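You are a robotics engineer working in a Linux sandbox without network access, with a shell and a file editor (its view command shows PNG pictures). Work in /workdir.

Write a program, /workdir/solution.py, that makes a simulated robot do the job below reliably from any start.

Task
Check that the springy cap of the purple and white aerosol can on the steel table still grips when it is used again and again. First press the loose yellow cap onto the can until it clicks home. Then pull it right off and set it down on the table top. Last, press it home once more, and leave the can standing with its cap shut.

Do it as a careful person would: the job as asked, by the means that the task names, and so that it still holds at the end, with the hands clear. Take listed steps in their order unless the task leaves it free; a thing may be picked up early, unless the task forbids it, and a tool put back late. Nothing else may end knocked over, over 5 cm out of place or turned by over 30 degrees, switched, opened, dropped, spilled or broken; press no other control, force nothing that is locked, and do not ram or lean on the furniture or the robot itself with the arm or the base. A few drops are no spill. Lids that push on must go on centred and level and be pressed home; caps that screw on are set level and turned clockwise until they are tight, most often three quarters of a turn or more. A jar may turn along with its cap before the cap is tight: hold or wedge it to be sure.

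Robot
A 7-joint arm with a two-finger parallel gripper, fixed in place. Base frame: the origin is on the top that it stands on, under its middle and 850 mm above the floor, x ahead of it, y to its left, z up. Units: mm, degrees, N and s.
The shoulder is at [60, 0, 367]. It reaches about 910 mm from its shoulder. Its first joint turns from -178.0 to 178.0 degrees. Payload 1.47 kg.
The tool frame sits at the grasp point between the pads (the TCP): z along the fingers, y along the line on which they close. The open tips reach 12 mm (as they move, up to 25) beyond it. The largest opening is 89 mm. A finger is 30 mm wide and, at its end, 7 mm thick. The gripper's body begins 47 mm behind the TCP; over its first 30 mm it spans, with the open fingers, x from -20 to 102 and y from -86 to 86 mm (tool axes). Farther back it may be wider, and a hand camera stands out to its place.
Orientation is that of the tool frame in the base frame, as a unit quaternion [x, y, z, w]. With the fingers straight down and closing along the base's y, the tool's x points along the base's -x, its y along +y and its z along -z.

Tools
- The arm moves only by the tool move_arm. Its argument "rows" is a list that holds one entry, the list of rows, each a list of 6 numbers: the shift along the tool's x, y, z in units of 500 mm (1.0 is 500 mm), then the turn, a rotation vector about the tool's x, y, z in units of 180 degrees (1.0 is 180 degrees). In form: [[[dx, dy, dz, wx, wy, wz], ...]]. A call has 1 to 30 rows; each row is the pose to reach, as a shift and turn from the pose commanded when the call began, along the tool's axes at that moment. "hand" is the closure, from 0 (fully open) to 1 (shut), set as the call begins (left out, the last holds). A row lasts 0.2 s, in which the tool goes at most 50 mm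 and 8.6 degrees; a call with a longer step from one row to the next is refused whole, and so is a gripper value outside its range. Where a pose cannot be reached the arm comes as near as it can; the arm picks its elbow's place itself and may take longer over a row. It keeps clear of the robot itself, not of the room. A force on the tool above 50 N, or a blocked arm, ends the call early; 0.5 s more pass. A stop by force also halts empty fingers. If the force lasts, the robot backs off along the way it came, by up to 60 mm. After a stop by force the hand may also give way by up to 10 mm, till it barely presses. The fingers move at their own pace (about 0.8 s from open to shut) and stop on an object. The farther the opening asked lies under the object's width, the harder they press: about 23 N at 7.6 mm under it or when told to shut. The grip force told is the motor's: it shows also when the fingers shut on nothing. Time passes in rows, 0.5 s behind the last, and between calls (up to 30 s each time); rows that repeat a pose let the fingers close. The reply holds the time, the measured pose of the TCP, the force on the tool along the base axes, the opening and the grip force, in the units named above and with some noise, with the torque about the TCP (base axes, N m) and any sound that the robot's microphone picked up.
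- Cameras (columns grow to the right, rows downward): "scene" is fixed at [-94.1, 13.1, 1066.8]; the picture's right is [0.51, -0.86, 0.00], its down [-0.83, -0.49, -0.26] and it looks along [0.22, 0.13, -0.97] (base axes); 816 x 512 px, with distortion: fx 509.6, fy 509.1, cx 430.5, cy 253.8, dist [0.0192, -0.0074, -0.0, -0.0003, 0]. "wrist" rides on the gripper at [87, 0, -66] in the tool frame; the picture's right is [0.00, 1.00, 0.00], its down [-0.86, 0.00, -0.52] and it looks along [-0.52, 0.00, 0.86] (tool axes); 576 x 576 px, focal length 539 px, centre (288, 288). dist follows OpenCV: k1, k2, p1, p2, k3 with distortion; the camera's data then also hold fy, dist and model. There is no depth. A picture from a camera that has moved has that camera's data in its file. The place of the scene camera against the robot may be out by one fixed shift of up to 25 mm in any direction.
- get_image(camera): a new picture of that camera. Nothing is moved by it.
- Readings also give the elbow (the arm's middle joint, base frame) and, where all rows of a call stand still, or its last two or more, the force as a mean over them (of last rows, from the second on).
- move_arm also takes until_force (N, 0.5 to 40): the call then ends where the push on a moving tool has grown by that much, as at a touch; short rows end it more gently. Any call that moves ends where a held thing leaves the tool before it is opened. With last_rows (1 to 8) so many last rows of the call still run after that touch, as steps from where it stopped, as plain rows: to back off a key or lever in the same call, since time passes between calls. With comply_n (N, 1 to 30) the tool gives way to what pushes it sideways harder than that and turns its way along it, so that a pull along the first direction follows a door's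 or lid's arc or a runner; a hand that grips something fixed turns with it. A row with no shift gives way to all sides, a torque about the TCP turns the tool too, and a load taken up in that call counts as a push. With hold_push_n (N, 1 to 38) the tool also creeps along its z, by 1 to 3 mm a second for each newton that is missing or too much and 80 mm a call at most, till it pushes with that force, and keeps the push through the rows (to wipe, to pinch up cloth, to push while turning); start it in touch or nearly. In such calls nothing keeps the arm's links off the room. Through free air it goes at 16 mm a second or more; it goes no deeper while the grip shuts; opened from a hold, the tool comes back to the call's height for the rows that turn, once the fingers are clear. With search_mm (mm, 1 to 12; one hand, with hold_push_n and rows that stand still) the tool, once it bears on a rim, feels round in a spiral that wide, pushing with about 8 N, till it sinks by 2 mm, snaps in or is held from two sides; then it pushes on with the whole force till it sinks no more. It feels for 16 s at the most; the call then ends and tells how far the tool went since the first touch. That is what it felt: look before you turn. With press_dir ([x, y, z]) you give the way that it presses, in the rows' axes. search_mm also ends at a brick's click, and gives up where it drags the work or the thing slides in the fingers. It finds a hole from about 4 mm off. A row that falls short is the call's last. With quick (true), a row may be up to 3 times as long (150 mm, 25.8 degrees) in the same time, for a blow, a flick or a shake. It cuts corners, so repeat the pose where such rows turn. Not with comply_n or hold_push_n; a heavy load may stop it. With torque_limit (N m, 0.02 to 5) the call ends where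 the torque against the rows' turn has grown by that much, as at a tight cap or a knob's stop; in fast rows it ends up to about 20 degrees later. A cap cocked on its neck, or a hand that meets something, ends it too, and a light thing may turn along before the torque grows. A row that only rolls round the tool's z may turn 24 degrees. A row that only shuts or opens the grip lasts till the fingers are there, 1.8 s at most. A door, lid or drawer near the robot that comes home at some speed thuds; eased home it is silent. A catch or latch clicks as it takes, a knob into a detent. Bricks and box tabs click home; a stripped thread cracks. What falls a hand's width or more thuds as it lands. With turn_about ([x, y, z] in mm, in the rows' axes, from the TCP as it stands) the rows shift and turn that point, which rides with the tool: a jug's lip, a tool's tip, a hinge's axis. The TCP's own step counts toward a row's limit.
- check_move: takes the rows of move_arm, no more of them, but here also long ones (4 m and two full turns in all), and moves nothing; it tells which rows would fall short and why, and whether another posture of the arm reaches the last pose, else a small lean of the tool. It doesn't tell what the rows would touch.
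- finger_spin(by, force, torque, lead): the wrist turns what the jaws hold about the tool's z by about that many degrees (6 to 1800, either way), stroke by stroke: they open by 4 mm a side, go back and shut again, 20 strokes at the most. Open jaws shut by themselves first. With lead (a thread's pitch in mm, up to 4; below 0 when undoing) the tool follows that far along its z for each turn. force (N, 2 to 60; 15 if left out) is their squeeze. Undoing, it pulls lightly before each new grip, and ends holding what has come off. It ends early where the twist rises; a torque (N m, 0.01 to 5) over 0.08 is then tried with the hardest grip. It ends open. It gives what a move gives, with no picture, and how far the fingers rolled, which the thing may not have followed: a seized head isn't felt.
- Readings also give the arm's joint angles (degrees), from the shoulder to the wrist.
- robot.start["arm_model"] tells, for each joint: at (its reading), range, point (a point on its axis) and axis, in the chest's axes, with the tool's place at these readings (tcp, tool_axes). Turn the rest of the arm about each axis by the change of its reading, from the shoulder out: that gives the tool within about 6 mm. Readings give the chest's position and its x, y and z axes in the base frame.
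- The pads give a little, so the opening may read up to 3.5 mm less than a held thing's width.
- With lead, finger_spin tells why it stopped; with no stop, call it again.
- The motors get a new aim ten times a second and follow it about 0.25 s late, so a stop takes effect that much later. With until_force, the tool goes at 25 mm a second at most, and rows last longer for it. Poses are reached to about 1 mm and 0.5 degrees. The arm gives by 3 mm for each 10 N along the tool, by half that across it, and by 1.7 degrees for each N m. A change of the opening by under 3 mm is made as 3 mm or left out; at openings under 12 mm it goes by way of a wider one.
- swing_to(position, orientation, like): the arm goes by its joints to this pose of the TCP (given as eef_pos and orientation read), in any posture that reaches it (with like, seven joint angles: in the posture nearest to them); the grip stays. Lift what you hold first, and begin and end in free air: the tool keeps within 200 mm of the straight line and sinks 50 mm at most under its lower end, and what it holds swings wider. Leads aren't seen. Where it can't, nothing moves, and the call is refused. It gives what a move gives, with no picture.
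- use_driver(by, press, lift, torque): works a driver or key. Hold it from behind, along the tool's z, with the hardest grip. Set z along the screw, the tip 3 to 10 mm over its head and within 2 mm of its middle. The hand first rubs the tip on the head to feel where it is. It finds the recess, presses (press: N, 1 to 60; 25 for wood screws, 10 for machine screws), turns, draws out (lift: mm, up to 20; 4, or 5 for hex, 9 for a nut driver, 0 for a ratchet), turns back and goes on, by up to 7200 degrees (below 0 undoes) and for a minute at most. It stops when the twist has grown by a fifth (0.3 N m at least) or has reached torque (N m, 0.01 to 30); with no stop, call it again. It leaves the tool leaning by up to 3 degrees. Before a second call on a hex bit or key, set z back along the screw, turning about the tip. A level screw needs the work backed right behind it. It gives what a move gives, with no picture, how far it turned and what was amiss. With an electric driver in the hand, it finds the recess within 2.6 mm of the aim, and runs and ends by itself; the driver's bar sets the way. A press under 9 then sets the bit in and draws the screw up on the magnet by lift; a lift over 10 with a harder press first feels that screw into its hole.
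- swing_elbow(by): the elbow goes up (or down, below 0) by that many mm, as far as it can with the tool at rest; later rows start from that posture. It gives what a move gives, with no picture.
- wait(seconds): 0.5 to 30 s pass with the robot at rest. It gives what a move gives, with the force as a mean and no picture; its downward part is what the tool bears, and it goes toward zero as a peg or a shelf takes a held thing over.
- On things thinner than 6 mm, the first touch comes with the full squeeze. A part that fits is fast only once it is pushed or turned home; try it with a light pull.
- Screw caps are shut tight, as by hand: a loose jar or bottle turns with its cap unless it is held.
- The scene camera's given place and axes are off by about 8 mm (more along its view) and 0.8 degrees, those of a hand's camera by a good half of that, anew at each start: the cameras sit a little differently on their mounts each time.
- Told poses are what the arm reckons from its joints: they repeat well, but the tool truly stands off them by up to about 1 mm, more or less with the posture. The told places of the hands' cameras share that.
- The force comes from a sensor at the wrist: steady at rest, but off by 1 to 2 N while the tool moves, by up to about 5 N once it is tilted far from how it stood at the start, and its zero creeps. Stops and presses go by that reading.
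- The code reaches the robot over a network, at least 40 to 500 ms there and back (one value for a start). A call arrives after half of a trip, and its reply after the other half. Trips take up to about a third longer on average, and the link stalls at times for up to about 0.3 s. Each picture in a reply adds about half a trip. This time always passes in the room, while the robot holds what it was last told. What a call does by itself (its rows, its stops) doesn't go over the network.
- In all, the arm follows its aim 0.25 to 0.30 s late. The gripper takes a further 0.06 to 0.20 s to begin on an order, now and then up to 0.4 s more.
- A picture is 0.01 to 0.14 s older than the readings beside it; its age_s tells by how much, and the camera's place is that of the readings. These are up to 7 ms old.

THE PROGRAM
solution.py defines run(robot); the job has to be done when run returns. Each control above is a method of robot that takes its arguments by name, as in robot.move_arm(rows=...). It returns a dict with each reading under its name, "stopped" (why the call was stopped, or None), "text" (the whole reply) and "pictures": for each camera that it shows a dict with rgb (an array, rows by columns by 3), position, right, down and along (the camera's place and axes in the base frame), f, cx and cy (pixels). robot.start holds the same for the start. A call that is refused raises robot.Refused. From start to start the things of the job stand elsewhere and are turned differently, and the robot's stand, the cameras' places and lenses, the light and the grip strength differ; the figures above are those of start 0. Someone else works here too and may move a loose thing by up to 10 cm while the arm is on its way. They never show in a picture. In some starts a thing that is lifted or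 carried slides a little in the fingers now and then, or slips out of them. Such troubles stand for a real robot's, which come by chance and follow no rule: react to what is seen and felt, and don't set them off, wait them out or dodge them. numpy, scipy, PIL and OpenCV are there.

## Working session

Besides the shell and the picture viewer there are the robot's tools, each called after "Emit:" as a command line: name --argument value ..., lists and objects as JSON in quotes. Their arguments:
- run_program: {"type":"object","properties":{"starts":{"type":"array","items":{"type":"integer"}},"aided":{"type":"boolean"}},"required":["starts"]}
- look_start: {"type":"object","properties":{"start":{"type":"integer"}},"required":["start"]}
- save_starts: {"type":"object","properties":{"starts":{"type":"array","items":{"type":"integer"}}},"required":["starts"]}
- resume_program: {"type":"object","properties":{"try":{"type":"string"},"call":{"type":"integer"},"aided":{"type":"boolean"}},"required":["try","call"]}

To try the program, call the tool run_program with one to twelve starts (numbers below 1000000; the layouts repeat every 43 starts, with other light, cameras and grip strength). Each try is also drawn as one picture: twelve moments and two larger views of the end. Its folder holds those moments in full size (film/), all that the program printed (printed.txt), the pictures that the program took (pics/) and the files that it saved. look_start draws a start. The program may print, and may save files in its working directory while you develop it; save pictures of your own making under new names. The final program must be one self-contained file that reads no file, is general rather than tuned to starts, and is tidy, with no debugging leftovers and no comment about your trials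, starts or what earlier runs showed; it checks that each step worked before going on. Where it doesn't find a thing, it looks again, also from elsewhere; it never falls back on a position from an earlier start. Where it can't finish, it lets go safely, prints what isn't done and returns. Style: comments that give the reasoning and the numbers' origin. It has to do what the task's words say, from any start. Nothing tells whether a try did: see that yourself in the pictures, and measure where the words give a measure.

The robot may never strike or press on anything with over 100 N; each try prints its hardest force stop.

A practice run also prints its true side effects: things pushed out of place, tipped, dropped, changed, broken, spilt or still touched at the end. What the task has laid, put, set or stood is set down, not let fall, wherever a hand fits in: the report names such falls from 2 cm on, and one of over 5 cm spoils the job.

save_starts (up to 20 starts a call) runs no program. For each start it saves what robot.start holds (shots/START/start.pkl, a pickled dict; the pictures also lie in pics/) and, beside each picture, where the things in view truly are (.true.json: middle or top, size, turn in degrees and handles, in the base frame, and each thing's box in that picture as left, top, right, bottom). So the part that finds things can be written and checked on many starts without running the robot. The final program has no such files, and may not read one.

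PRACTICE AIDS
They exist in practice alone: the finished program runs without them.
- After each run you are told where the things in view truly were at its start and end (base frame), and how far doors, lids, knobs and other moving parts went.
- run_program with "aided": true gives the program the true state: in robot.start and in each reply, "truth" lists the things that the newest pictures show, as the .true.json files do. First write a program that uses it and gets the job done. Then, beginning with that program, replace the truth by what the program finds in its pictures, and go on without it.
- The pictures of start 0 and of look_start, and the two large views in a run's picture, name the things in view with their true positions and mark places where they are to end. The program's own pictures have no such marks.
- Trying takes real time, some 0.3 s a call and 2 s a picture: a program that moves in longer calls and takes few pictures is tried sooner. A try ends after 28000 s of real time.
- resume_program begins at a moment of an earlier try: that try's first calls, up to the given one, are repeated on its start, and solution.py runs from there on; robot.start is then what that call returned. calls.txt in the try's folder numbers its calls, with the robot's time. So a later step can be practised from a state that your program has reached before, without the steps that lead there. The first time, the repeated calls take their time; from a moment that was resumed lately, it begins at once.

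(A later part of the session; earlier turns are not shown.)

Emit:
run_program --starts '[2,0,9,10,11,12,14,15,16,17,20,22]' --aided true

```text
start 2: the program ran to its end; ended at 168 s after 95 calls; force stops 0; side effects: none; picture: runs/078_start2/film.png
truly, at the start (base frame, mm): aerosol can middle [169.0, 177.0, 115.0], turned -68.0 degrees; lid middle [92.0, 304.0, 30.0], turned -45.0 degrees; lever of the door to the golf den middle [496.0, -7.0, 92.0], turned to -0.0 degrees (shut 0.0, open 40.0); nail brush middle [212.0, 354.0, 15.0], turned -45.0 degrees; white hand towel middle [205.0, 428.0, 272.0], its own corners [[141.0, 491.0, 73.0], [278.0, 367.0, 75.0], [281.0, 366.0, 107.0], [148.0, 499.0, 107.0]], 5% lying open
truly, at the end (base frame, mm): aerosol can middle [178.0, 176.0, 115.0], turned -66.0 degrees; lid middle [178.0, 176.0, 230.0], turned -71.0 degrees; white hand towel middle [205.0, 428.0, 272.0], its own corners [[141.0, 491.0, 73.0], [278.0, 367.0, 75.0], [281.0, 366.0, 107.0], [148.0, 499.0, 107.0]], 5% lying open; nail brush middle [212.0, 354.0, 15.0], turned -45.0 degrees; lever of the door to the golf den middle [496.0, -7.0, 92.0], turned to -0.0 degrees (shut 0.0, open 40.0)
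truly, parts that move: lever of the door to the golf den turns from 0 (shut) to 40 (open) degrees: -0 at the start, -0 to -0 on the way, -0 at the end
Done

start 0: the program ran to its end; ended at 168 s after 107 calls; force stops 0; side effects: none; picture: runs/078_start0/film.png
truly, at the start (base frame, mm): aerosol can middle [201.0, 187.0, 115.0], turned -8.0 degrees; white hand towel middle [170.0, 393.0, 272.0], its own corners [[105.0, 456.0, 73.0], [242.0, 331.0, 75.0], [246.0, 331.0, 107.0], [112.0, 464.0, 107.0]], 5% lying open; lever of the door to the golf den middle [460.0, -42.0, 92.0], turned to -0.0 degrees (shut 0.0, open 40.0)
truly, at the end (base frame, mm): aerosol can middle [200.0, 188.0, 115.0], turned -6.0 degrees; lid middle [200.0, 188.0, 230.0], turned -153.0 degrees; white hand towel middle [170.0, 393.0, 272.0], its own corners [[105.0, 456.0, 73.0], [242.0, 331.0, 75.0], [246.0, 331.0, 107.0], [112.0, 464.0, 107.0]], 5% lying open; nail brush middle [177.0, 318.0, 15.0], turned -45.0 degrees; lever of the door to the golf den middle [460.0, -42.0, 92.0], turned to -0.0 degrees (shut 0.0, open 40.0)
truly, parts that move: lever of the door to the golf den turns from 0 (shut) to 40 (open) degrees: -0 at the start, -0 to -0 on the way, -0 at the end
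Done

start 9: the program ran to its end; ended at 203 s after 122 calls; force stops 0; side effects: none; picture: runs/078_start9/film.png
truly, at the start (base frame, mm): aerosol can middle [355.0, 144.0, 115.0], turned -163.0 degrees; white hand towel middle [240.0, 393.0, 272.0], its own corners [[175.0, 457.0, 73.0], [312.0, 332.0, 75.0], [316.0, 331.0, 106.0], [182.0, 464.0, 107.0]], 5% lying open; lid middle [127.0, 269.0, 30.0], turned -45.0 degrees
truly, at the end (base frame, mm): aerosol can middle [358.0, 146.0, 115.0], turned -164.0 degrees; lid middle [358.0, 146.0, 230.0], turned 83.0 degrees; white hand towel middle [240.0, 393.0, 272.0], its own corners [[175.0, 457.0, 73.0], [312.0, 332.0, 75.0], [316.0, 331.0, 106.0], [182.0, 464.0, 107.0]], 5% lying open; lever of the door to the golf den middle [531.0, -42.0, 92.0], turned to -0.0 degrees (shut 0.0, open 40.0); nail brush middle [247.0, 318.0, 15.0], turned -45.0 degrees
truly, parts that move: lever of the door to the golf den turns from 0 (shut) to 40 (open) degrees: -0 at the start, -0 to -0 on the way, -0 at the end
Done

start 10: the program ran to its end; ended at 196 s after 101 calls; force stops 0; side effects: none; picture: runs/078_start10/film.png
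truly, at the start (base frame, mm): aerosol can middle [94.0, -189.0, 115.0], turned 151.0 degrees; white hand towel middle [108.0, -448.0, 272.0], its own corners [[198.0, -447.0, 73.0], [13.0, -456.0, 75.0], [10.0, -458.0, 107.0], [198.0, -457.0, 107.0]], 5% lying open; lid middle [100.0, -280.0, 30.0], turned -180.0 degrees; cold lever of the sink tap middle [606.0, -383.0, 138.0], turned to 0.0 degrees (shut 0.0, open 80.0)
truly, at the end (base frame, mm): aerosol can middle [92.0, -187.0, 115.0], turned 149.0 degrees; lid middle [92.0, -187.0, 230.0], turned 176.0 degrees; white hand towel middle [108.0, -448.0, 272.0], its own corners [[198.0, -447.0, 73.0], [13.0, -456.0, 75.0], [10.0, -458.0, 107.0], [198.0, -457.0, 107.0]], 5% lying open; nail brush middle [50.0, -400.0, 15.0], turned -180.0 degrees
truly, parts that move: cold lever of the sink tap turns from 0 (shut) to 80 (open) degrees: 0 at the start, 0 to 0 on the way, 0 at the end
Done

start 11: the program ran to its end; ended at 199 s after 124 calls; force stops 0; side effects: none; picture: runs/078_start11/film.png
truly, at the start (base frame, mm): aerosol can middle [197.0, 220.0, 115.0], turned 36.0 degrees; white hand towel middle [240.0, 393.0, 272.0], its own corners [[176.0, 456.0, 73.0], [313.0, 332.0, 75.0], [317.0, 331.0, 107.0], [183.0, 464.0, 107.0]], 5% lying open; lever of the door to the golf den middle [531.0, -42.0, 92.0], turned to -0.0 degrees (shut 0.0, open 40.0); nail brush middle [247.0, 318.0, 15.0], turned -45.0 degrees
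truly, at the end (base frame, mm): aerosol can middle [198.0, 224.0, 115.0], turned 36.0 degrees; lid middle [198.0, 224.0, 230.0], turned 51.0 degrees; white hand towel middle [240.0, 393.0, 272.0], its own corners [[176.0, 456.0, 73.0], [313.0, 332.0, 75.0], [317.0, 331.0, 107.0], [183.0, 464.0, 107.0]], 5% lying open; nail brush middle [247.0, 318.0, 15.0], turned -45.0 degrees
truly, parts that move: lever of the door to the golf den turns from 0 (shut) to 40 (open) degrees: -0 at the start, -0 to -0 on the way, -0 at the end
Done

start 12: the program ran to its end; ended at 269 s after 148 calls; force stops 0; side effects: tile foam can was pushed out of place; picture: runs/078_start12/film.png
truly, at the start (base frame, mm): aerosol can middle [366.0, -81.0, 115.0], turned 130.0 degrees; white hand towel middle [398.0, 108.0, 272.0], its own corners [[397.0, 198.0, 73.0], [406.0, 13.0, 75.0], [408.0, 10.0, 107.0], [407.0, 198.0, 107.0]], 5% lying open; lever of the door to the golf den middle [296.0, -405.0, 92.0], turned to -0.0 degrees (shut 0.0, open 40.0); nail brush middle [350.0, 50.0, 15.0], turned -90.0 degrees
truly, at the end (base frame, mm): aerosol can middle [170.0, -117.0, 115.0], turned -125.0 degrees; white hand towel middle [398.0, 108.0, 272.0], its own corners [[395.0, 198.0, 73.0], [408.0, 14.0, 75.0], [410.0, 10.0, 106.0], [406.0, 199.0, 107.0]], 5% lying open; nail brush middle [350.0, 50.0, 15.0], turned -90.0 degrees; lid middle [410.0, 159.0, 32.0], turned -89.0 degrees
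truly, parts that move: lever of the door to the golf den turns from 0 (shut) to 40 (open) degrees: -0 at the start, -0 to -0 on the way, -0 at the end
Not done: the cap cannot be found

start 14: the program ran to its end; ended at 181 s after 108 calls; force stops 0; side effects: none; picture: runs/078_start14/film.png
truly, at the start (base frame, mm): aerosol can middle [171.0, -175.0, 115.0], turned -139.0 degrees; steel side table top [170.0, -53.0, 0.0], turned -90.0 degrees; white hand towel middle [448.0, 7.0, 272.0], its own corners [[447.0, 98.0, 73.0], [456.0, -87.0, 75.0], [458.0, -90.0, 107.0], [457.0, 98.0, 107.0]], 5% lying open; lid middle [280.0, 0.0, 30.0], turned -90.0 degrees; nail brush middle [400.0, -50.0, 15.0], turned -90.0 degrees
truly, at the end (base frame, mm): aerosol can middle [168.0, -173.0, 115.0], turned -139.0 degrees; lid middle [168.0, -173.0, 230.0], turned 147.0 degrees; white hand towel middle [448.0, 7.0, 272.0], its own corners [[447.0, 98.0, 73.0], [456.0, -87.0, 75.0], [458.0, -90.0, 107.0], [457.0, 98.0, 107.0]], 5% lying open
truly, parts that move: cold lever of the sink tap turns from 0 (shut) to 80 (open) degrees: 0 at the start, 0 to 0 on the way, 0 at the end; lever of the door to the golf den turns from 0 (shut) to 40 (open) degrees: -0 at the start, -0 to -0 on the way, -0 at the end
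Done

start 15: the program ran to its end; ended at 155 s after 100 calls; force stops 0; side effects: none; picture: runs/078_start15/film.png
truly, at the start (base frame, mm): aerosol can middle [29.0, -193.0, 115.0], turned -131.0 degrees; white hand towel middle [157.0, -398.0, 272.0], its own corners [[248.0, -397.0, 73.0], [63.0, -405.0, 75.0], [60.0, -407.0, 106.0], [248.0, -407.0, 107.0]], 5% lying open; lid middle [150.0, -230.0, 30.0], turned 180.0 degrees; nail brush middle [100.0, -350.0, 15.0], turned 180.0 degrees
truly, at the end (base frame, mm): aerosol can middle [29.0, -192.0, 115.0], turned -131.0 degrees; steel side table top [97.0, -120.0, 0.0], turned 180.0 degrees; lid middle [29.0, -192.0, 230.0], turned 160.0 degrees; white hand towel middle [157.0, -398.0, 272.0], its own corners [[248.0, -397.0, 73.0], [63.0, -405.0, 75.0], [60.0, -407.0, 106.0], [248.0, -407.0, 107.0]], 5% lying open; nail brush middle [100.0, -350.0, 15.0], turned 180.0 degrees
truly, parts that move: lever of the door to the golf den turns from 0 (shut) to 40 (open) degrees: -0 at the start, -0 to -0 on the way, -0 at the end
Done

start 16: the program ran to its end; ended at 194 s after 100 calls; force stops 0; side effects: none; picture: runs/078_start16/film.png
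truly, at the start (base frame, mm): aerosol can middle [200.0, -152.0, 115.0], turned 159.0 degrees; white hand towel middle [448.0, 57.0, 272.0], its own corners [[447.0, 148.0, 73.0], [456.0, -37.0, 75.0], [458.0, -40.0, 107.0], [457.0, 148.0, 107.0]], 5% lying open; lever of the door to the golf den middle [345.0, -455.0, 92.0], turned to -0.0 degrees (shut 0.0, open 40.0); nail brush middle [400.0, 0.0, 15.0], turned -90.0 degrees; lid middle [280.0, 50.0, 30.0], turned -90.0 degrees
truly, at the end (base frame, mm): aerosol can middle [199.0, -150.0, 115.0], turned 162.0 degrees; lid middle [199.0, -150.0, 230.0], turned -76.0 degrees; white hand towel middle [448.0, 57.0, 272.0], its own corners [[447.0, 148.0, 73.0], [456.0, -37.0, 75.0], [458.0, -40.0, 107.0], [457.0, 148.0, 107.0]], 5% lying open; nail brush middle [400.0, 0.0, 15.0], turned -90.0 degrees; lever of the door to the golf den middle [345.0, -455.0, 92.0], turned to -0.0 degrees (shut 0.0, open 40.0)
truly, parts that move: lever of the door to the golf den turns from 0 (shut) to 40 (open) degrees: -0 at the start, -0 to -0 on the way, -0 at the end
Done

start 17: the program ran to its end; ended at 201 s after 120 calls; force stops 0; side effects: none; picture: runs/078_start17/film.png
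truly, at the start (base frame, mm): aerosol can middle [331.0, 202.0, 115.0], turned 33.0 degrees; lever of the door to the golf den middle [531.0, -42.0, 92.0], turned to -0.0 degrees (shut 0.0, open 40.0); white hand towel middle [240.0, 393.0, 272.0], its own corners [[176.0, 456.0, 73.0], [313.0, 332.0, 75.0], [317.0, 331.0, 107.0], [183.0, 464.0, 107.0]], 5% lying open; nail brush middle [247.0, 318.0, 15.0], turned -45.0 degrees
truly, at the end (base frame, mm): aerosol can middle [328.0, 208.0, 115.0], turned 29.0 degrees; lid middle [328.0, 208.0, 230.0], turned 93.0 degrees; white hand towel middle [240.0, 393.0, 272.0], its own corners [[176.0, 456.0, 73.0], [313.0, 332.0, 75.0], [317.0, 331.0, 107.0], [183.0, 464.0, 107.0]], 5% lying open; nail brush middle [247.0, 318.0, 15.0], turned -45.0 degrees; lever of the door to the golf den middle [531.0, -42.0, 92.0], turned to -0.0 degrees (shut 0.0, open 40.0)
truly, parts that move: lever of the door to the golf den turns from 0 (shut) to 40 (open) degrees: -0 at the start, -0 to -0 on the way, -0 at the end
Done

start 20: the program ran to its end; ended at 249 s after 160 calls; force stops 0; side effects: none; picture: runs/078_start20/film.png
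truly, at the start (base frame, mm): aerosol can middle [419.0, 216.0, 115.0], turned 119.0 degrees; lever of the door to the golf den middle [531.0, -42.0, 92.0], turned to -0.0 degrees (shut 0.0, open 40.0); white hand towel middle [241.0, 393.0, 272.0], its own corners [[176.0, 456.0, 73.0], [313.0, 331.0, 75.0], [317.0, 331.0, 107.0], [183.0, 464.0, 107.0]], 5% lying open
truly, at the end (base frame, mm): aerosol can middle [425.0, 220.0, 115.0], turned 119.0 degrees; lid middle [425.0, 220.0, 230.0], turned 90.0 degrees; white hand towel middle [241.0, 393.0, 272.0], its own corners [[176.0, 456.0, 73.0], [313.0, 331.0, 75.0], [317.0, 331.0, 107.0], [183.0, 464.0, 107.0]], 5% lying open; nail brush middle [247.0, 318.0, 15.0], turned -45.0 degrees; lever of the door to the golf den middle [531.0, -42.0, 92.0], turned to -0.0 degrees (shut 0.0, open 40.0)
truly, parts that move: lever of the door to the golf den turns from 0 (shut) to 40 (open) degrees: -0 at the start, -0 to -0 on the way, -0 at the end
Done

start 22: the program ran to its end; ended at 178 s after 119 calls; force stops 0; side effects: none; picture: runs/078_start22/film.png
truly, at the start (base frame, mm): aerosol can middle [277.0, -102.0, 115.0], turned -126.0 degrees; white hand towel middle [398.0, 107.0, 272.0], its own corners [[397.0, 198.0, 73.0], [406.0, 13.0, 75.0], [408.0, 10.0, 107.0], [407.0, 198.0, 107.0]], 5% lying open; lid middle [230.0, 100.0, 30.0], turned -90.0 degrees
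truly, at the end (base frame, mm): aerosol can middle [275.0, -97.0, 115.0], turned -128.0 degrees; lid middle [275.0, -97.0, 230.0], turned -57.0 degrees; white hand towel middle [398.0, 108.0, 272.0], its own corners [[396.0, 199.0, 73.0], [406.0, 14.0, 74.0], [409.0, 11.0, 106.0], [406.0, 200.0, 108.0]], 5% lying open; nail brush middle [350.0, 50.0, 15.0], turned -90.0 degrees; lever of the door to the golf den middle [295.0, -405.0, 92.0], turned to -0.0 degrees (shut 0.0, open 40.0)
truly, parts that move: lever of the door to the golf den turns from 0 (shut) to 40 (open) degrees: -0 at the start, -0 to -0 on the way, -0 at the end
Done
```

```bash
cd /workdir/dev; python3 brief.py 078
```

```text
078_start0 t 168 pics 15 1:F 21:PRESS+ 51:pop@rub2 79:PRESS+ Done
078_start10 t 196 pics 17 1:F 23:PRESS+ 48:pop@rub2 78:PRESS+ Done
078_start11 t 199 pics 24 1:F 3:REF 4:REF 5:REF 6:F 9:F 12:F 15:F 36:PRESS+ 66:pop@rub2 96:PRESS+ Done
078_start12 t 269 pics 43 1:F ^ 5:REF ^ 10:F 29:PRESS+ 74:pop@rub2 96:thud, thud@swing_to[250, -35, 335] 96:LOST@press_cap/go_over/swing_to 102:F 106:F 109:F 112:F 115:F 118:F 121:F 124:F 127:F 130:F 133:F 136:F 139:F Not done: the cap cannot be found
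078_start14 t 181 pics 18 1:F ^ ^ 9:F 28:PRESS+ 55:pop@rub3 85:PRESS+ Done
078_start15 t 155 pics 17 1:F 5:F 24:PRESS+ 49:pop@rub2 77:PRESS+ Done
078_start16 t 194 pics 18 1:F 5:F ^ ^ 28:PRESS+ 50:pop@rub2 80:PRESS+ Done
078_start17 t 201 pics 17 1:F 23:PRESS+ 58:pop@rub3 88:PRESS+ Done
078_start2 t 168 pics 17 1:F 23:PRESS+ 46:pop@rub3 76:PRESS+ Done
078_start20 t 249 pics 22 1:F 5:F 24:PRESS+ 69:pop@rub3 99:PRESS+ Done
078_start22 t 178 pics 19 1:F 4:F 25:PRESS+ 58:pop@rub2 88:PRESS+ Done
078_start9 t 203 pics 18 1:F 5:F 24:PRESS+ 60:pop@rub3 90:PRESS+ Done
```

View /workdir/runs/078_start12/film.png

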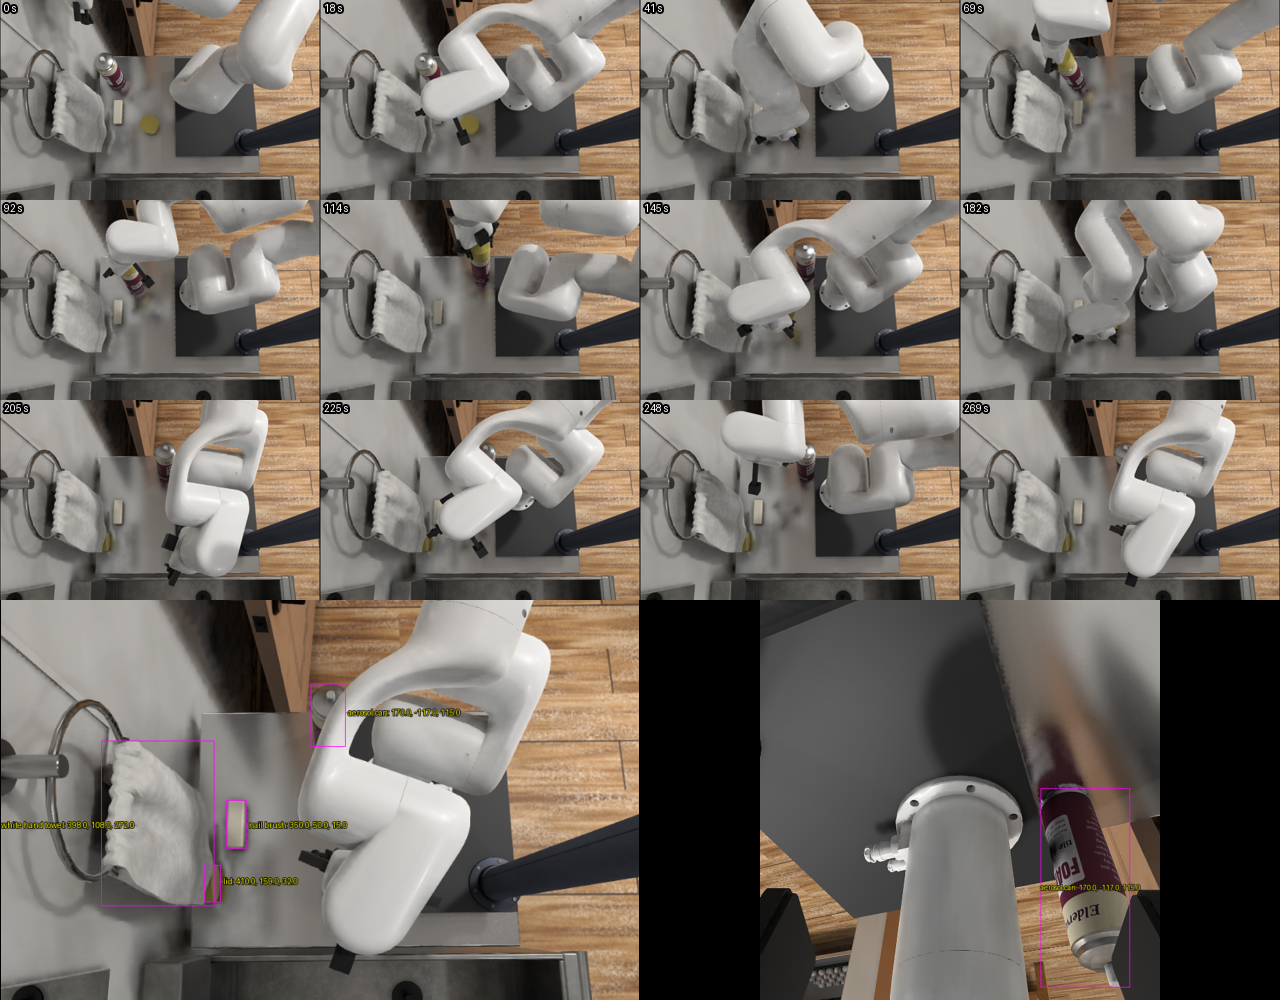

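Emit:
run_program --starts '[23,27,29,37,38,41,42,44,46,47,48,49]' --aided true

```text
start 23: the program ran to its end; ended at 181 s after 109 calls; force stops 0; side effects: none; picture: runs/079_start23/film.png
truly, at the start (base frame, mm): aerosol can middle [28.0, -225.0, 115.0], turned -125.0 degrees; steel side table top [83.0, -158.0, 0.0], turned -135.0 degrees; white hand towel middle [322.0, -311.0, 272.0], its own corners [[385.0, -247.0, 73.0], [261.0, -384.0, 75.0], [260.0, -387.0, 107.0], [393.0, -254.0, 107.0]], 5% lying open; lid middle [198.0, -198.0, 30.0], turned -135.0 degrees; nail brush middle [248.0, -318.0, 15.0], turned -135.0 degrees
truly, at the end (base frame, mm): aerosol can middle [26.0, -222.0, 115.0], turned -125.0 degrees; steel side table top [83.0, -158.0, 0.0], turned -135.0 degrees; lid middle [26.0, -222.0, 230.0], turned -162.0 degrees; white hand towel middle [322.0, -311.0, 272.0], its own corners [[385.0, -247.0, 73.0], [261.0, -384.0, 75.0], [260.0, -387.0, 107.0], [393.0, -254.0, 107.0]], 5% lying open
truly, parts that move: lever of the door to the golf den turns from 0 (shut) to 40 (open) degrees: -0 at the start, -0 to -0 on the way, -0 at the end
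Done

start 27: the program ran to its end; ended at 322 s after 198 calls; force stops 0; side effects: none; picture: runs/079_start27/film.png
truly, at the start (base frame, mm): aerosol can middle [393.0, 232.0, 115.0], turned 107.0 degrees; white hand towel middle [275.0, 357.0, 272.0], its own corners [[211.0, 421.0, 73.0], [348.0, 296.0, 75.0], [352.0, 296.0, 106.0], [218.0, 429.0, 107.0]], 5% lying open; paper roll of the paper towel holder middle [236.0, 358.0, 826.0], turned to 0.0 degrees (shut 0.0, open 360.0); lid middle [163.0, 233.0, 30.0], turned -45.0 degrees; nail brush middle [283.0, 283.0, 15.0], turned -45.0 degrees
truly, at the end (base frame, mm): aerosol can middle [391.0, 232.0, 115.0], turned 111.0 degrees; lid middle [391.0, 232.0, 230.0], turned 165.0 degrees; white hand towel middle [275.0, 358.0, 272.0], its own corners [[210.0, 421.0, 73.0], [348.0, 298.0, 75.0], [352.0, 297.0, 106.0], [217.0, 429.0, 108.0]], 5% lying open; nail brush middle [294.0, 289.0, 15.0], turned -56.0 degrees
truly, parts that move: paper roll of the paper towel holder turns from 0 (shut) to 360 (open) degrees: 0 at the start, 0 to 0 on the way, 0 at the end; lever of the door to the golf den turns from 0 (shut) to 40 (open) degrees: -0 at the start, -0 to -0 on the way, -0 at the end
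Done

start 29: the program ran to its end; ended at 170 s after 109 calls; force stops 0; side effects: none; picture: runs/079_start29/film.png
truly, at the start (base frame, mm): aerosol can middle [155.0, -191.0, 115.0], turned 35.0 degrees; steel side table top [170.0, -53.0, 0.0], turned -90.0 degrees; white hand towel middle [448.0, 8.0, 272.0], its own corners [[447.0, 98.0, 73.0], [456.0, -87.0, 75.0], [458.0, -90.0, 106.0], [457.0, 98.0, 107.0]], 5% lying open; lever of the door to the golf den middle [345.0, -505.0, 92.0], turned to -0.0 degrees (shut 0.0, open 40.0); nail brush middle [400.0, -50.0, 15.0], turned -90.0 degrees; lid middle [280.0, 0.0, 30.0], turned -90.0 degrees
truly, at the end (base frame, mm): aerosol can middle [152.0, -190.0, 115.0], turned 36.0 degrees; lid middle [152.0, -190.0, 230.0], turned -151.0 degrees; white hand towel middle [448.0, 8.0, 272.0], its own corners [[447.0, 98.0, 73.0], [456.0, -87.0, 75.0], [458.0, -90.0, 106.0], [457.0, 98.0, 107.0]], 5% lying open; nail brush middle [400.0, -50.0, 15.0], turned -90.0 degrees
truly, parts that move: lever of the door to the golf den turns from 0 (shut) to 40 (open) degrees: -0 at the start, -0 to -0 on the way, -0 at the end
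Done

start 37: the program ran to its end; ended at 192 s after 109 calls; force stops 0; side effects: none; picture: runs/079_start37/film.png
truly, at the start (base frame, mm): aerosol can middle [234.0, -48.0, 115.0], turned -63.0 degrees; steel side table top [170.0, -3.0, 0.0], turned -90.0 degrees; white hand towel middle [448.0, 57.0, 272.0], its own corners [[447.0, 148.0, 73.0], [456.0, -37.0, 75.0], [458.0, -40.0, 107.0], [457.0, 148.0, 107.0]], 5% lying open; nail brush middle [400.0, 0.0, 15.0], turned -90.0 degrees; lid middle [280.0, 50.0, 30.0], turned -90.0 degrees; lever of the door to the golf den middle [345.0, -455.0, 92.0], turned to -0.0 degrees (shut 0.0, open 40.0)
truly, at the end (base frame, mm): aerosol can middle [235.0, -44.0, 115.0], turned -62.0 degrees; lid middle [235.0, -44.0, 230.0], turned -171.0 degrees; white hand towel middle [448.0, 57.0, 272.0], its own corners [[447.0, 148.0, 73.0], [456.0, -37.0, 75.0], [458.0, -40.0, 107.0], [457.0, 148.0, 107.0]], 5% lying open
truly, parts that move: lever of the door to the golf den turns from 0 (shut) to 40 (open) degrees: -0 at the start, -0 to -0 on the way, -0 at the end
Done

start 38: the program ran to its end; ended at 176 s after 111 calls; force stops 0; side effects: none; picture: runs/079_start38/film.png
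truly, at the start (base frame, mm): aerosol can middle [22.0, -213.0, 115.0], turned -10.0 degrees; steel side table top [83.0, -158.0, 0.0], turned -135.0 degrees; white hand towel middle [322.0, -311.0, 272.0], its own corners [[385.0, -247.0, 73.0], [261.0, -384.0, 75.0], [260.0, -387.0, 107.0], [393.0, -254.0, 107.0]], 5% lying open
truly, at the end (base frame, mm): aerosol can middle [21.0, -213.0, 115.0], turned -10.0 degrees; steel side table top [83.0, -158.0, 0.0], turned -135.0 degrees; lid middle [21.0, -213.0, 230.0], turned -110.0 degrees; white hand towel middle [322.0, -311.0, 272.0], its own corners [[385.0, -247.0, 73.0], [261.0, -384.0, 75.0], [260.0, -387.0, 107.0], [393.0, -254.0, 107.0]], 5% lying open
truly, parts that move: lever of the door to the golf den turns from 0 (shut) to 40 (open) degrees: -0 at the start, -0 to -0 on the way, -0 at the end
Done

start 41: the program ran to its end; ended at 177 s after 103 calls; force stops 0; side effects: none; picture: runs/079_start41/film.png
truly, at the start (base frame, mm): aerosol can middle [11.0, -189.0, 115.0], turned 131.0 degrees; steel side table top [97.0, -170.0, 0.0], turned -180.0 degrees; lever of the door to the golf den middle [-355.0, -346.0, 92.0], turned to -0.0 degrees (shut 0.0, open 40.0); white hand towel middle [158.0, -448.0, 272.0], its own corners [[248.0, -447.0, 73.0], [64.0, -456.0, 75.0], [60.0, -458.0, 107.0], [249.0, -457.0, 107.0]], 5% lying open
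truly, at the end (base frame, mm): aerosol can middle [12.0, -188.0, 115.0], turned 132.0 degrees; steel side table top [97.0, -170.0, 0.0], turned -180.0 degrees; lid middle [12.0, -188.0, 230.0], turned -18.0 degrees; white hand towel middle [158.0, -448.0, 272.0], its own corners [[248.0, -447.0, 73.0], [64.0, -456.0, 75.0], [60.0, -458.0, 107.0], [249.0, -457.0, 107.0]], 5% lying open; nail brush middle [100.0, -400.0, 15.0], turned -180.0 degrees
truly, parts that move: lever of the door to the golf den turns from 0 (shut) to 40 (open) degrees: -0 at the start, -0 to -0 on the way, -0 at the end
Done

start 42: the program ran to its end; ended at 166 s after 103 calls; force stops 0; side effects: none; picture: runs/079_start42/film.png
truly, at the start (base frame, mm): aerosol can middle [143.0, -194.0, 115.0], turned 4.0 degrees; lever of the door to the golf den middle [-78.0, -496.0, 92.0], turned to -0.0 degrees (shut 0.0, open 40.0); white hand towel middle [358.0, -204.0, 272.0], its own corners [[421.0, -139.0, 73.0], [298.0, -277.0, 74.0], [298.0, -281.0, 106.0], [429.0, -146.0, 108.0]], 5% lying open
truly, at the end (base frame, mm): aerosol can middle [142.0, -194.0, 115.0], turned 4.0 degrees; lid middle [142.0, -194.0, 230.0], turned 173.0 degrees; white hand towel middle [358.0, -204.0, 272.0], its own corners [[421.0, -139.0, 73.0], [298.0, -277.0, 74.0], [298.0, -281.0, 106.0], [429.0, -146.0, 108.0]], 5% lying open; nail brush middle [283.0, -212.0, 15.0], turned -135.0 degrees
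truly, parts that move: lever of the door to the golf den turns from 0 (shut) to 40 (open) degrees: -0 at the start, -0 to -0 on the way, -0 at the end
Done

start 44: the program ran to its end; ended at 176 s after 102 calls; force stops 0; side effects: tile foam can was pushed out of place; picture: runs/079_start44/film.png
truly, at the start (base frame, mm): aerosol can middle [36.0, -226.0, 115.0], turned 9.0 degrees; steel side table top [153.0, -87.0, 0.0], turned -135.0 degrees; white hand towel middle [393.0, -240.0, 272.0], its own corners [[457.0, -175.0, 73.0], [332.0, -312.0, 75.0], [331.0, -316.0, 106.0], [464.0, -182.0, 107.0]], 5% lying open; nail brush middle [318.0, -247.0, 15.0], turned -135.0 degrees; lid middle [269.0, -127.0, 30.0], turned -135.0 degrees; lever of the door to the golf den middle [-42.0, -531.0, 92.0], turned to -0.0 degrees (shut 0.0, open 40.0)
truly, at the end (base frame, mm): steel side table top [153.0, -87.0, 0.0], turned -135.0 degrees; white hand towel middle [393.0, -240.0, 272.0], its own corners [[457.0, -175.0, 73.0], [332.0, -312.0, 75.0], [331.0, -316.0, 106.0], [464.0, -182.0, 107.0]], 5% lying open; lid middle [271.0, -126.0, 30.0], turned -125.0 degrees; nail brush middle [318.0, -247.0, 15.0], turned -135.0 degrees
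truly, parts that move: lever of the door to the golf den turns from 0 (shut) to 40 (open) degrees: -0 at the start, -0 to -0 on the way, -0 at the end; paper roll of the paper towel holder turns from 0 (shut) to 360 (open) degrees: 0 at the start, 0 to 0 on the way, 0 at the end
Not done: the arm cannot get over the can

start 46: the program ran to its end; ended at 252 s after 142 calls; force stops 0; side effects: none; picture: runs/079_start46/film.png
truly, at the start (base frame, mm): aerosol can middle [402.0, 220.0, 115.0], turned -66.0 degrees; white hand towel middle [239.0, 394.0, 272.0], its own corners [[173.0, 457.0, 73.0], [311.0, 334.0, 74.0], [316.0, 333.0, 106.0], [180.0, 465.0, 108.0]], 5% lying open; lid middle [127.0, 269.0, 30.0], turned -45.0 degrees; nail brush middle [247.0, 318.0, 15.0], turned -45.0 degrees; paper roll of the paper towel holder middle [201.0, 393.0, 826.0], turned to 0.0 degrees (shut 0.0, open 360.0)
truly, at the end (base frame, mm): aerosol can middle [402.0, 221.0, 115.0], turned -65.0 degrees; lid middle [402.0, 221.0, 230.0], turned 91.0 degrees; white hand towel middle [239.0, 394.0, 272.0], its own corners [[173.0, 457.0, 73.0], [311.0, 334.0, 74.0], [316.0, 333.0, 106.0], [180.0, 465.0, 108.0]], 5% lying open; nail brush middle [247.0, 318.0, 15.0], turned -45.0 degrees; lever of the door to the golf den middle [531.0, -42.0, 92.0], turned to -0.0 degrees (shut 0.0, open 40.0)
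truly, parts that move: paper roll of the paper towel holder turns from 0 (shut) to 360 (open) degrees: 0 at the start, 0 to 0 on the way, 0 at the end; lever of the door to the golf den turns from 0 (shut) to 40 (open) degrees: -0 at the start, -0 to -0 on the way, -0 at the end
Done

start 47: the program ran to its end; ended at 192 s after 128 calls; force stops 0; side effects: none; picture: runs/079_start47/film.png
truly, at the start (base frame, mm): aerosol can middle [105.0, -238.0, 115.0], turned -33.0 degrees; steel side table top [153.0, -87.0, 0.0], turned -135.0 degrees; lever of the door to the golf den middle [-42.0, -531.0, 92.0], turned to -0.0 degrees (shut 0.0, open 40.0); white hand towel middle [393.0, -240.0, 272.0], its own corners [[456.0, -176.0, 73.0], [331.0, -313.0, 75.0], [331.0, -317.0, 107.0], [464.0, -183.0, 107.0]], 5% lying open
truly, at the end (base frame, mm): aerosol can middle [105.0, -240.0, 115.0], turned -33.0 degrees; steel side table top [153.0, -87.0, 0.0], turned -135.0 degrees; lid middle [105.0, -240.0, 230.0], turned 169.0 degrees; white hand towel middle [393.0, -240.0, 272.0], its own corners [[456.0, -176.0, 73.0], [331.0, -313.0, 75.0], [331.0, -317.0, 107.0], [464.0, -183.0, 107.0]], 5% lying open; nail brush middle [318.0, -247.0, 15.0], turned -135.0 degrees; lever of the door to the golf den middle [-42.0, -531.0, 92.0], turned to -0.0 degrees (shut 0.0, open 40.0)
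truly, parts that move: lever of the door to the golf den turns from 0 (shut) to 40 (open) degrees: -0 at the start, -0 to -0 on the way, -0 at the end
Done

start 48: the program ran to its end; ended at 179 s after 97 calls; force stops 0; side effects: none; picture: runs/079_start48/film.png
truly, at the start (base frame, mm): aerosol can middle [225.0, -128.0, 115.0], turned 177.0 degrees; steel side table top [170.0, 47.0, 0.0], turned -90.0 degrees; white hand towel middle [448.0, 108.0, 272.0], its own corners [[447.0, 198.0, 73.0], [456.0, 13.0, 75.0], [458.0, 10.0, 107.0], [457.0, 198.0, 107.0]], 5% lying open; paper roll of the paper towel holder middle [420.0, 135.0, 826.0], turned to 0.0 degrees (shut 0.0, open 360.0)
truly, at the end (base frame, mm): aerosol can middle [226.0, -127.0, 115.0], turned 178.0 degrees; steel side table top [170.0, 47.0, 0.0], turned -90.0 degrees; lid middle [226.0, -127.0, 230.0], turned 120.0 degrees; white hand towel middle [448.0, 108.0, 272.0], its own corners [[447.0, 198.0, 73.0], [456.0, 13.0, 75.0], [458.0, 10.0, 107.0], [457.0, 198.0, 107.0]], 5% lying open; nail brush middle [400.0, 50.0, 15.0], turned -90.0 degrees; lever of the door to the golf den middle [346.0, -405.0, 92.0], turned to -0.0 degrees (shut 0.0, open 40.0)
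truly, parts that move: paper roll of the paper towel holder turns from 0 (shut) to 360 (open) degrees: 0 at the start, 0 to 0 on the way, 0 at the end; lever of the door to the golf den turns from 0 (shut) to 40 (open) degrees: -0 at the start, -0 to -0 on the way, -0 at the end
Done

start 49: the program ran to its end; ended at 317 s after 178 calls; force stops 0; side effects: none; picture: runs/079_start49/film.png
truly, at the start (base frame, mm): aerosol can middle [263.0, 233.0, 115.0], turned 166.0 degrees; white hand towel middle [170.0, 393.0, 272.0], its own corners [[105.0, 456.0, 73.0], [242.0, 331.0, 75.0], [246.0, 331.0, 107.0], [112.0, 464.0, 107.0]], 5% lying open; lid middle [56.0, 269.0, 30.0], turned -45.0 degrees; nail brush middle [177.0, 318.0, 15.0], turned -45.0 degrees
truly, at the end (base frame, mm): aerosol can middle [261.0, 235.0, 115.0], turned 166.0 degrees; lid middle [261.0, 235.0, 230.0], turned -131.0 degrees; white hand towel middle [169.0, 393.0, 272.0], its own corners [[102.0, 457.0, 73.0], [241.0, 332.0, 75.0], [246.0, 330.0, 106.0], [111.0, 463.0, 107.0]], 5% lying open; nail brush middle [177.0, 318.0, 15.0], turned -45.0 degrees; lever of the door to the golf den middle [460.0, -42.0, 92.0], turned to -0.0 degrees (shut 0.0, open 40.0)
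truly, parts that move: lever of the door to the golf den turns from 0 (shut) to 40 (open) degrees: -0 at the start, -0 to -0 on the way, -0 at the end; cold lever of the sink tap turns from 0 (shut) to 80 (open) degrees: 0 at the start, 0 to 0 on the way, 0 at the end
Done
```

```bash
cd /workdir/dev; python3 brief.py 079; sed -n '/pop/,$p' ../runs/079_start44/log.txt | cut -c1-230 | head -70
```

```text
079_start23 t 181 pics 17 1:F 6:CHE 25:PRESS+ 52:pop@rub3 67:CHE 86:PRESS+ Done
079_start27 t 322 pics 28 1:F 15:thud@swing_to[252, 146, 320] 15:LOST@press_cap/go_over/swing_to 21:F 41:TIP 57:TIP 58:SHORT@press_cap/pick_cap/set_down_cap 60:F 82:PRESS+ 126:pop@rub2 156:PRESS+ Done
079_start29 t 170 pics 18 1:F 5:F ^ ^ 28:PRESS+ 56:pop@rub4 86:PRESS+ Done
079_start37 t 192 pics 24 1:F 5:F ^ ^ 12:F 15:F 18:F 37:PRESS+ 59:pop@rub2 89:PRESS+ Done
079_start38 t 176 pics 17 1:F 6:CHE 25:PRESS+ 53:pop@rub3 68:CHE 87:PRESS+ Done
079_start41 t 177 pics 18 2:F 6:F 25:PRESS+ 50:pop@rub2 80:PRESS+ Done
079_start42 t 166 pics 15 1:F ^ ^ 25:PRESS+ 52:pop@rub3 80:PRESS+ Done
079_start44 t 176 pics 16 1:F 5:F ^ ^ ^ ^ 36:PRESS+ 55:pop@rub2 ^ ^ 81:REF 82:REF 83:REF 84:REF 85:REF 86:REF 87:REF 88:REF 89:REF 90:REF 91:REF 92:REF Not done: the arm cannot get over the can
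079_start46 t 252 pics 19 1:F 5:F 26:PRESS+ 71:pop@rub3 101:PRESS+ Done
079_start47 t 192 pics 15 1:F 6:REF 7:REF ^ 9:REF ^ 28:PRESS+ 66:pop@rub3 94:PRESS+ Done
079_start48 t 178 pics 21 1:F 5:F 8:F 11:F 29:PRESS+ 49:pop@rub1 77:PRESS+ Done
079_start49 t 317 pics 26 1:F 23:PRESS+ 57:pop@rub2 65:LOST@put_cap_on_table/set_down_cap/lower_cap 70:F 90:TIP 106:TIP 146:PRESS+ Done
55 t99 pull_cap/rub [   0.  -158.7  250. ] F [-0.1 -0.3 -0.1] w 64.4 g 25.0   ['heard: pop']
56 t101 pull_cap [  -0.2 -158.9  305.9] F [-0.1 -0.3 -0.2] w 64.4 g 17.2   
57 pull_cap/note PIC wrist [('aer', [0.0, -161.0, 115.0], 0), ('lid', [-1.0, -159.0, 303.0], 0)]
     can [   0.7 -163.1    0.9] [0.  0.2] sup [0.  0.3 0.8 0.8 0.5 1.  0.  0.9]
58 t102 put_cap_on_table/set_down_cap/lower_cap/go_over/draw_in [   0.3 -158.4  319.6] F [ 0.  -0.4 -0.2] w 64.4 g 16.4 [-116  -62   -7  162    5   86   60]  
59 t104 put_cap_on_table/set_down_cap/lower_cap/go_over/swing_to [  33.7 -122.1  480.1] F [-0.1 -0.1 -0.1] w 64.4 g 16.9 [-98 -55  -1 131  -1 116   2]  
60 t106 put_cap_on_table/set_down_cap/lower_cap/go_over/swing_to [  34.1 -122.1  695.3] F [ 0.  -0.1 -0.1] w 64.4 g 17.1 [-97 -26  -2  70  -1 148   3]  
61 t109 put_cap_on_table/set_down_cap/lower_cap/go_over/swing_to [184.8  -0.1 695. ] F [0.  0.1 0. ] w 64.4 g 16.8 [  0 -26   0  71   0 148   0]  
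62 t111 put_cap_on_table/set_down_cap/lower_cap/go_over/swing_to [185.1   0.1 480.1] F [0.1 0.  0.1] w 64.4 g 17.1 [  0 -55   0 131   0 116   0]  
63 t114 put_cap_on_table/set_down_cap/lower_cap/go_over/swing_to [ 234.1 -103.7  319.9] F [ 0.  -0.2  0. ] w 64.4 g 17.1 [ -8 -60 -27 158 -11  81  81]  
65 t116 put_cap_on_table/set_down_cap/lower_cap/go_over [ 271.4 -126.6  270.5] F [ 0.  -0.2  0.1] w 64.4 g 17.2 [ -4 -46 -34 159 -13  66  78]  
66 put_cap_on_table/set_down_cap/lower_cap PIC wrist [('aer', [0.0, -161.0, 115.0], 0), ('lid', [270.0, -130.0, 269.0], 1)]
     held [ 272.3 -127.6  239.1] [-0.6 -1.2] sup [0.8 0.8 0.  0.8]
67 t125 put_cap_on_table/set_down_cap/lower_cap [ 270.8 -125.2   65.9] F [0.  0.1 0.1] w 64.4 g 17.1   
68 t127 put_cap_on_table/set_down_cap/lower_cap [ 270.7 -124.1   31.4] F [-0.1 -0.1  0. ] w 64.4 g 17.0  stopped in row 9: the force on the tool changed by as much as wa 
69 t129 put_cap_on_table/set_down_cap/grip [ 270.6 -124.    31.3] F [-0.1 -0.1  0.1] w 88.7 g 0.0   
70 t131 put_cap_on_table/set_down_cap [ 270.6 -125.1  140.5] F [-0.2 -0.3  0.2] w 88.7 g 0.0   
71 put_cap_on_table/set_down_cap/note PIC wrist [('aer', [0.0, -161.0, 115.0], 0), ('lid', [270.0, -128.0, 30.0], 0)]
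     can None
     cap 0.98 [ 271.4 -125.8   -1.4] [-0.  0.] sup [0.2 0.7 1.  1. ]
73 t135 press_cap/pick_cap/grasp_cap/go_over [ 271.  -125.8  269.6] F [0.  0.1 0. ] w 88.7 g 0.0 [  91   57 -139  159   44   82   44]  
74 t140 press_cap/pick_cap/grasp_cap [ 270.5 -125.8  140.1] F [ 0.  -0.2 -0.1] w 88.7 g 0.1   
75 press_cap/pick_cap/grasp_cap/note PIC wrist [('aer', [0.0, -161.0, 115.0], 0), ('lid', [270.0, -128.0, 30.0], 0)]
     can None
     cap 0.98 [ 272.2 -126.7   -1.6] [-0.   0.1] sup [0.2 0.5 1.  1. ]
76 t143 press_cap/pick_cap/grasp_cap [ 272.5 -126.5   95.2] F [ 0.  -0.6 -0.5] w 88.7 g 0.0   
77 t146 press_cap/pick_cap/grasp_cap [ 272.6 -126.8   33. ] F [ 0.  -0.1 -0. ] w 88.7 g 0.0   
78 t148 press_cap/pick_cap/grasp_cap/grip [ 272.6 -126.9   33.3] F [-0.1  0.2  2.1] w 60.8 g 7.1   
79 t150 press_cap/pick_cap/grasp_cap [ 271.3 -126.3   77.3] F [ 0.   0.  -0.3] w 60.5 g 7.0   
80 t152 press_cap/go_over/draw_in [ 244.2 -109.4  320.2] F [ 0.2 -0.2 -0.4] w 60.5 g 6.3 [  95   64 -150  157   36   92   46]  
81 press_cap/go_over REFUSED swing_to it found no way there; nothing moved [  0. -55.   0. 131.   0. 116.   0.]
82 press_cap/go_over REFUSED swing_to it found no way there; nothing moved [  2. -55.  -1. 131.  -0. 116.   1.]
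83 press_cap/go_over REFUSED swing_to it found no way there; nothing moved [ 12. -56.  -5. 131.  -3. 117.   9.]
84 press_cap/go_over REFUSED swing_to it found no way there; nothing moved [  0. -55.   0. 131.   0. 116.   0.]
85 press_cap/go_over REFUSED swing_to it found no way there; nothing moved [  2. -55.  -1. 131.  -0. 116.   1.]
86 press_cap/go_over REFUSED swing_to it found no way there; nothing moved [ 12. -56.  -5. 131.  -3. 117.   9.]
87 press_cap/go_over REFUSED swing_to it found no way there; nothing moved [  0. -55.   0. 131.   0. 116.   0.]
88 press_cap/go_over REFUSED swing_to it found no way there; nothing moved [  2. -55.  -1. 131.  -0. 116.   1.]
89 press_cap/go_over REFUSED swing_to it found no way there; nothing moved [ 12. -56.  -5. 131.  -3. 117.   9.]
90 press_cap/go_over REFUSED swing_to it found no way there; nothing moved [  0. -55.   0. 131.   0. 116.   0.]
91 press_cap/go_over REFUSED swing_to it found no way there; nothing moved [  2. -55.  -1. 131.  -0. 116.   1.]
92 press_cap/go_over REFUSED swing_to it found no way there; nothing moved [ 12. -56.  -5. 131.  -3. 117.   9.]
Not done: the arm cannot get over the can
94 t156 give_up/set_down_cap/lower_cap/go_over [ 270.5 -126.6  270.1] F [ 0.2 -0.1  0. ] w 60.5 g 6.9 [  93   55 -140  159   42   80   46]  
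95 give_up/set_down_cap/lower_cap PIC wrist [('aer', [0.0, -161.0, 115.0], 0), ('lid', [269.0, -128.0, 266.0], 0)]
     held [ 270.4 -128.3  237.7] [0.  0.6] sup [1.  0.8 0.  0.8]
96 t165 give_up/set_down_cap/lower_cap [ 272.2 -124.3   67. ] F [ 0.   0.  -0.1] w 60.5 g 5.8   
97 t168 give_up/set_down_cap/lower_cap [ 271.5 -124.3   33.4] F [-0.2 -0.1 -0.3] w 60.5 g 6.3  stopped in row 9: the force on the tool changed by as much as wa 
98 t170 give_up/set_down_cap/grip [ 271.5 -124.3   33.4] F [-0.1 -0.1 -0.1] w 88.7 g 0.1   
99 t172 give_up/set_down_cap [ 271.8 -124.4  140.7] F [-0.3  0.1  0. ] w 88.7 g 0.0   
100 give_up/set_down_cap/note PIC wrist [('aer', [0.0, -161.0, 115.0], 0), ('lid', [271.0, -126.0, 30.0], 0)]
     can None
     cap 0.99 [ 273.8 -125.4   -1.6] [-0.   0.2] sup [0.1 0.6 1.  1. ]
101 t174 give_up/let_go/grip [ 271.9 -124.6  140.4] F [-0.1 -0.1 -0.1] w 88.7 g 0.0   
102 t176 draw_in [ 246.2 -109.4  319.8] F [-0.1  0.  -0.2] w 88.7 g 0.0   
```

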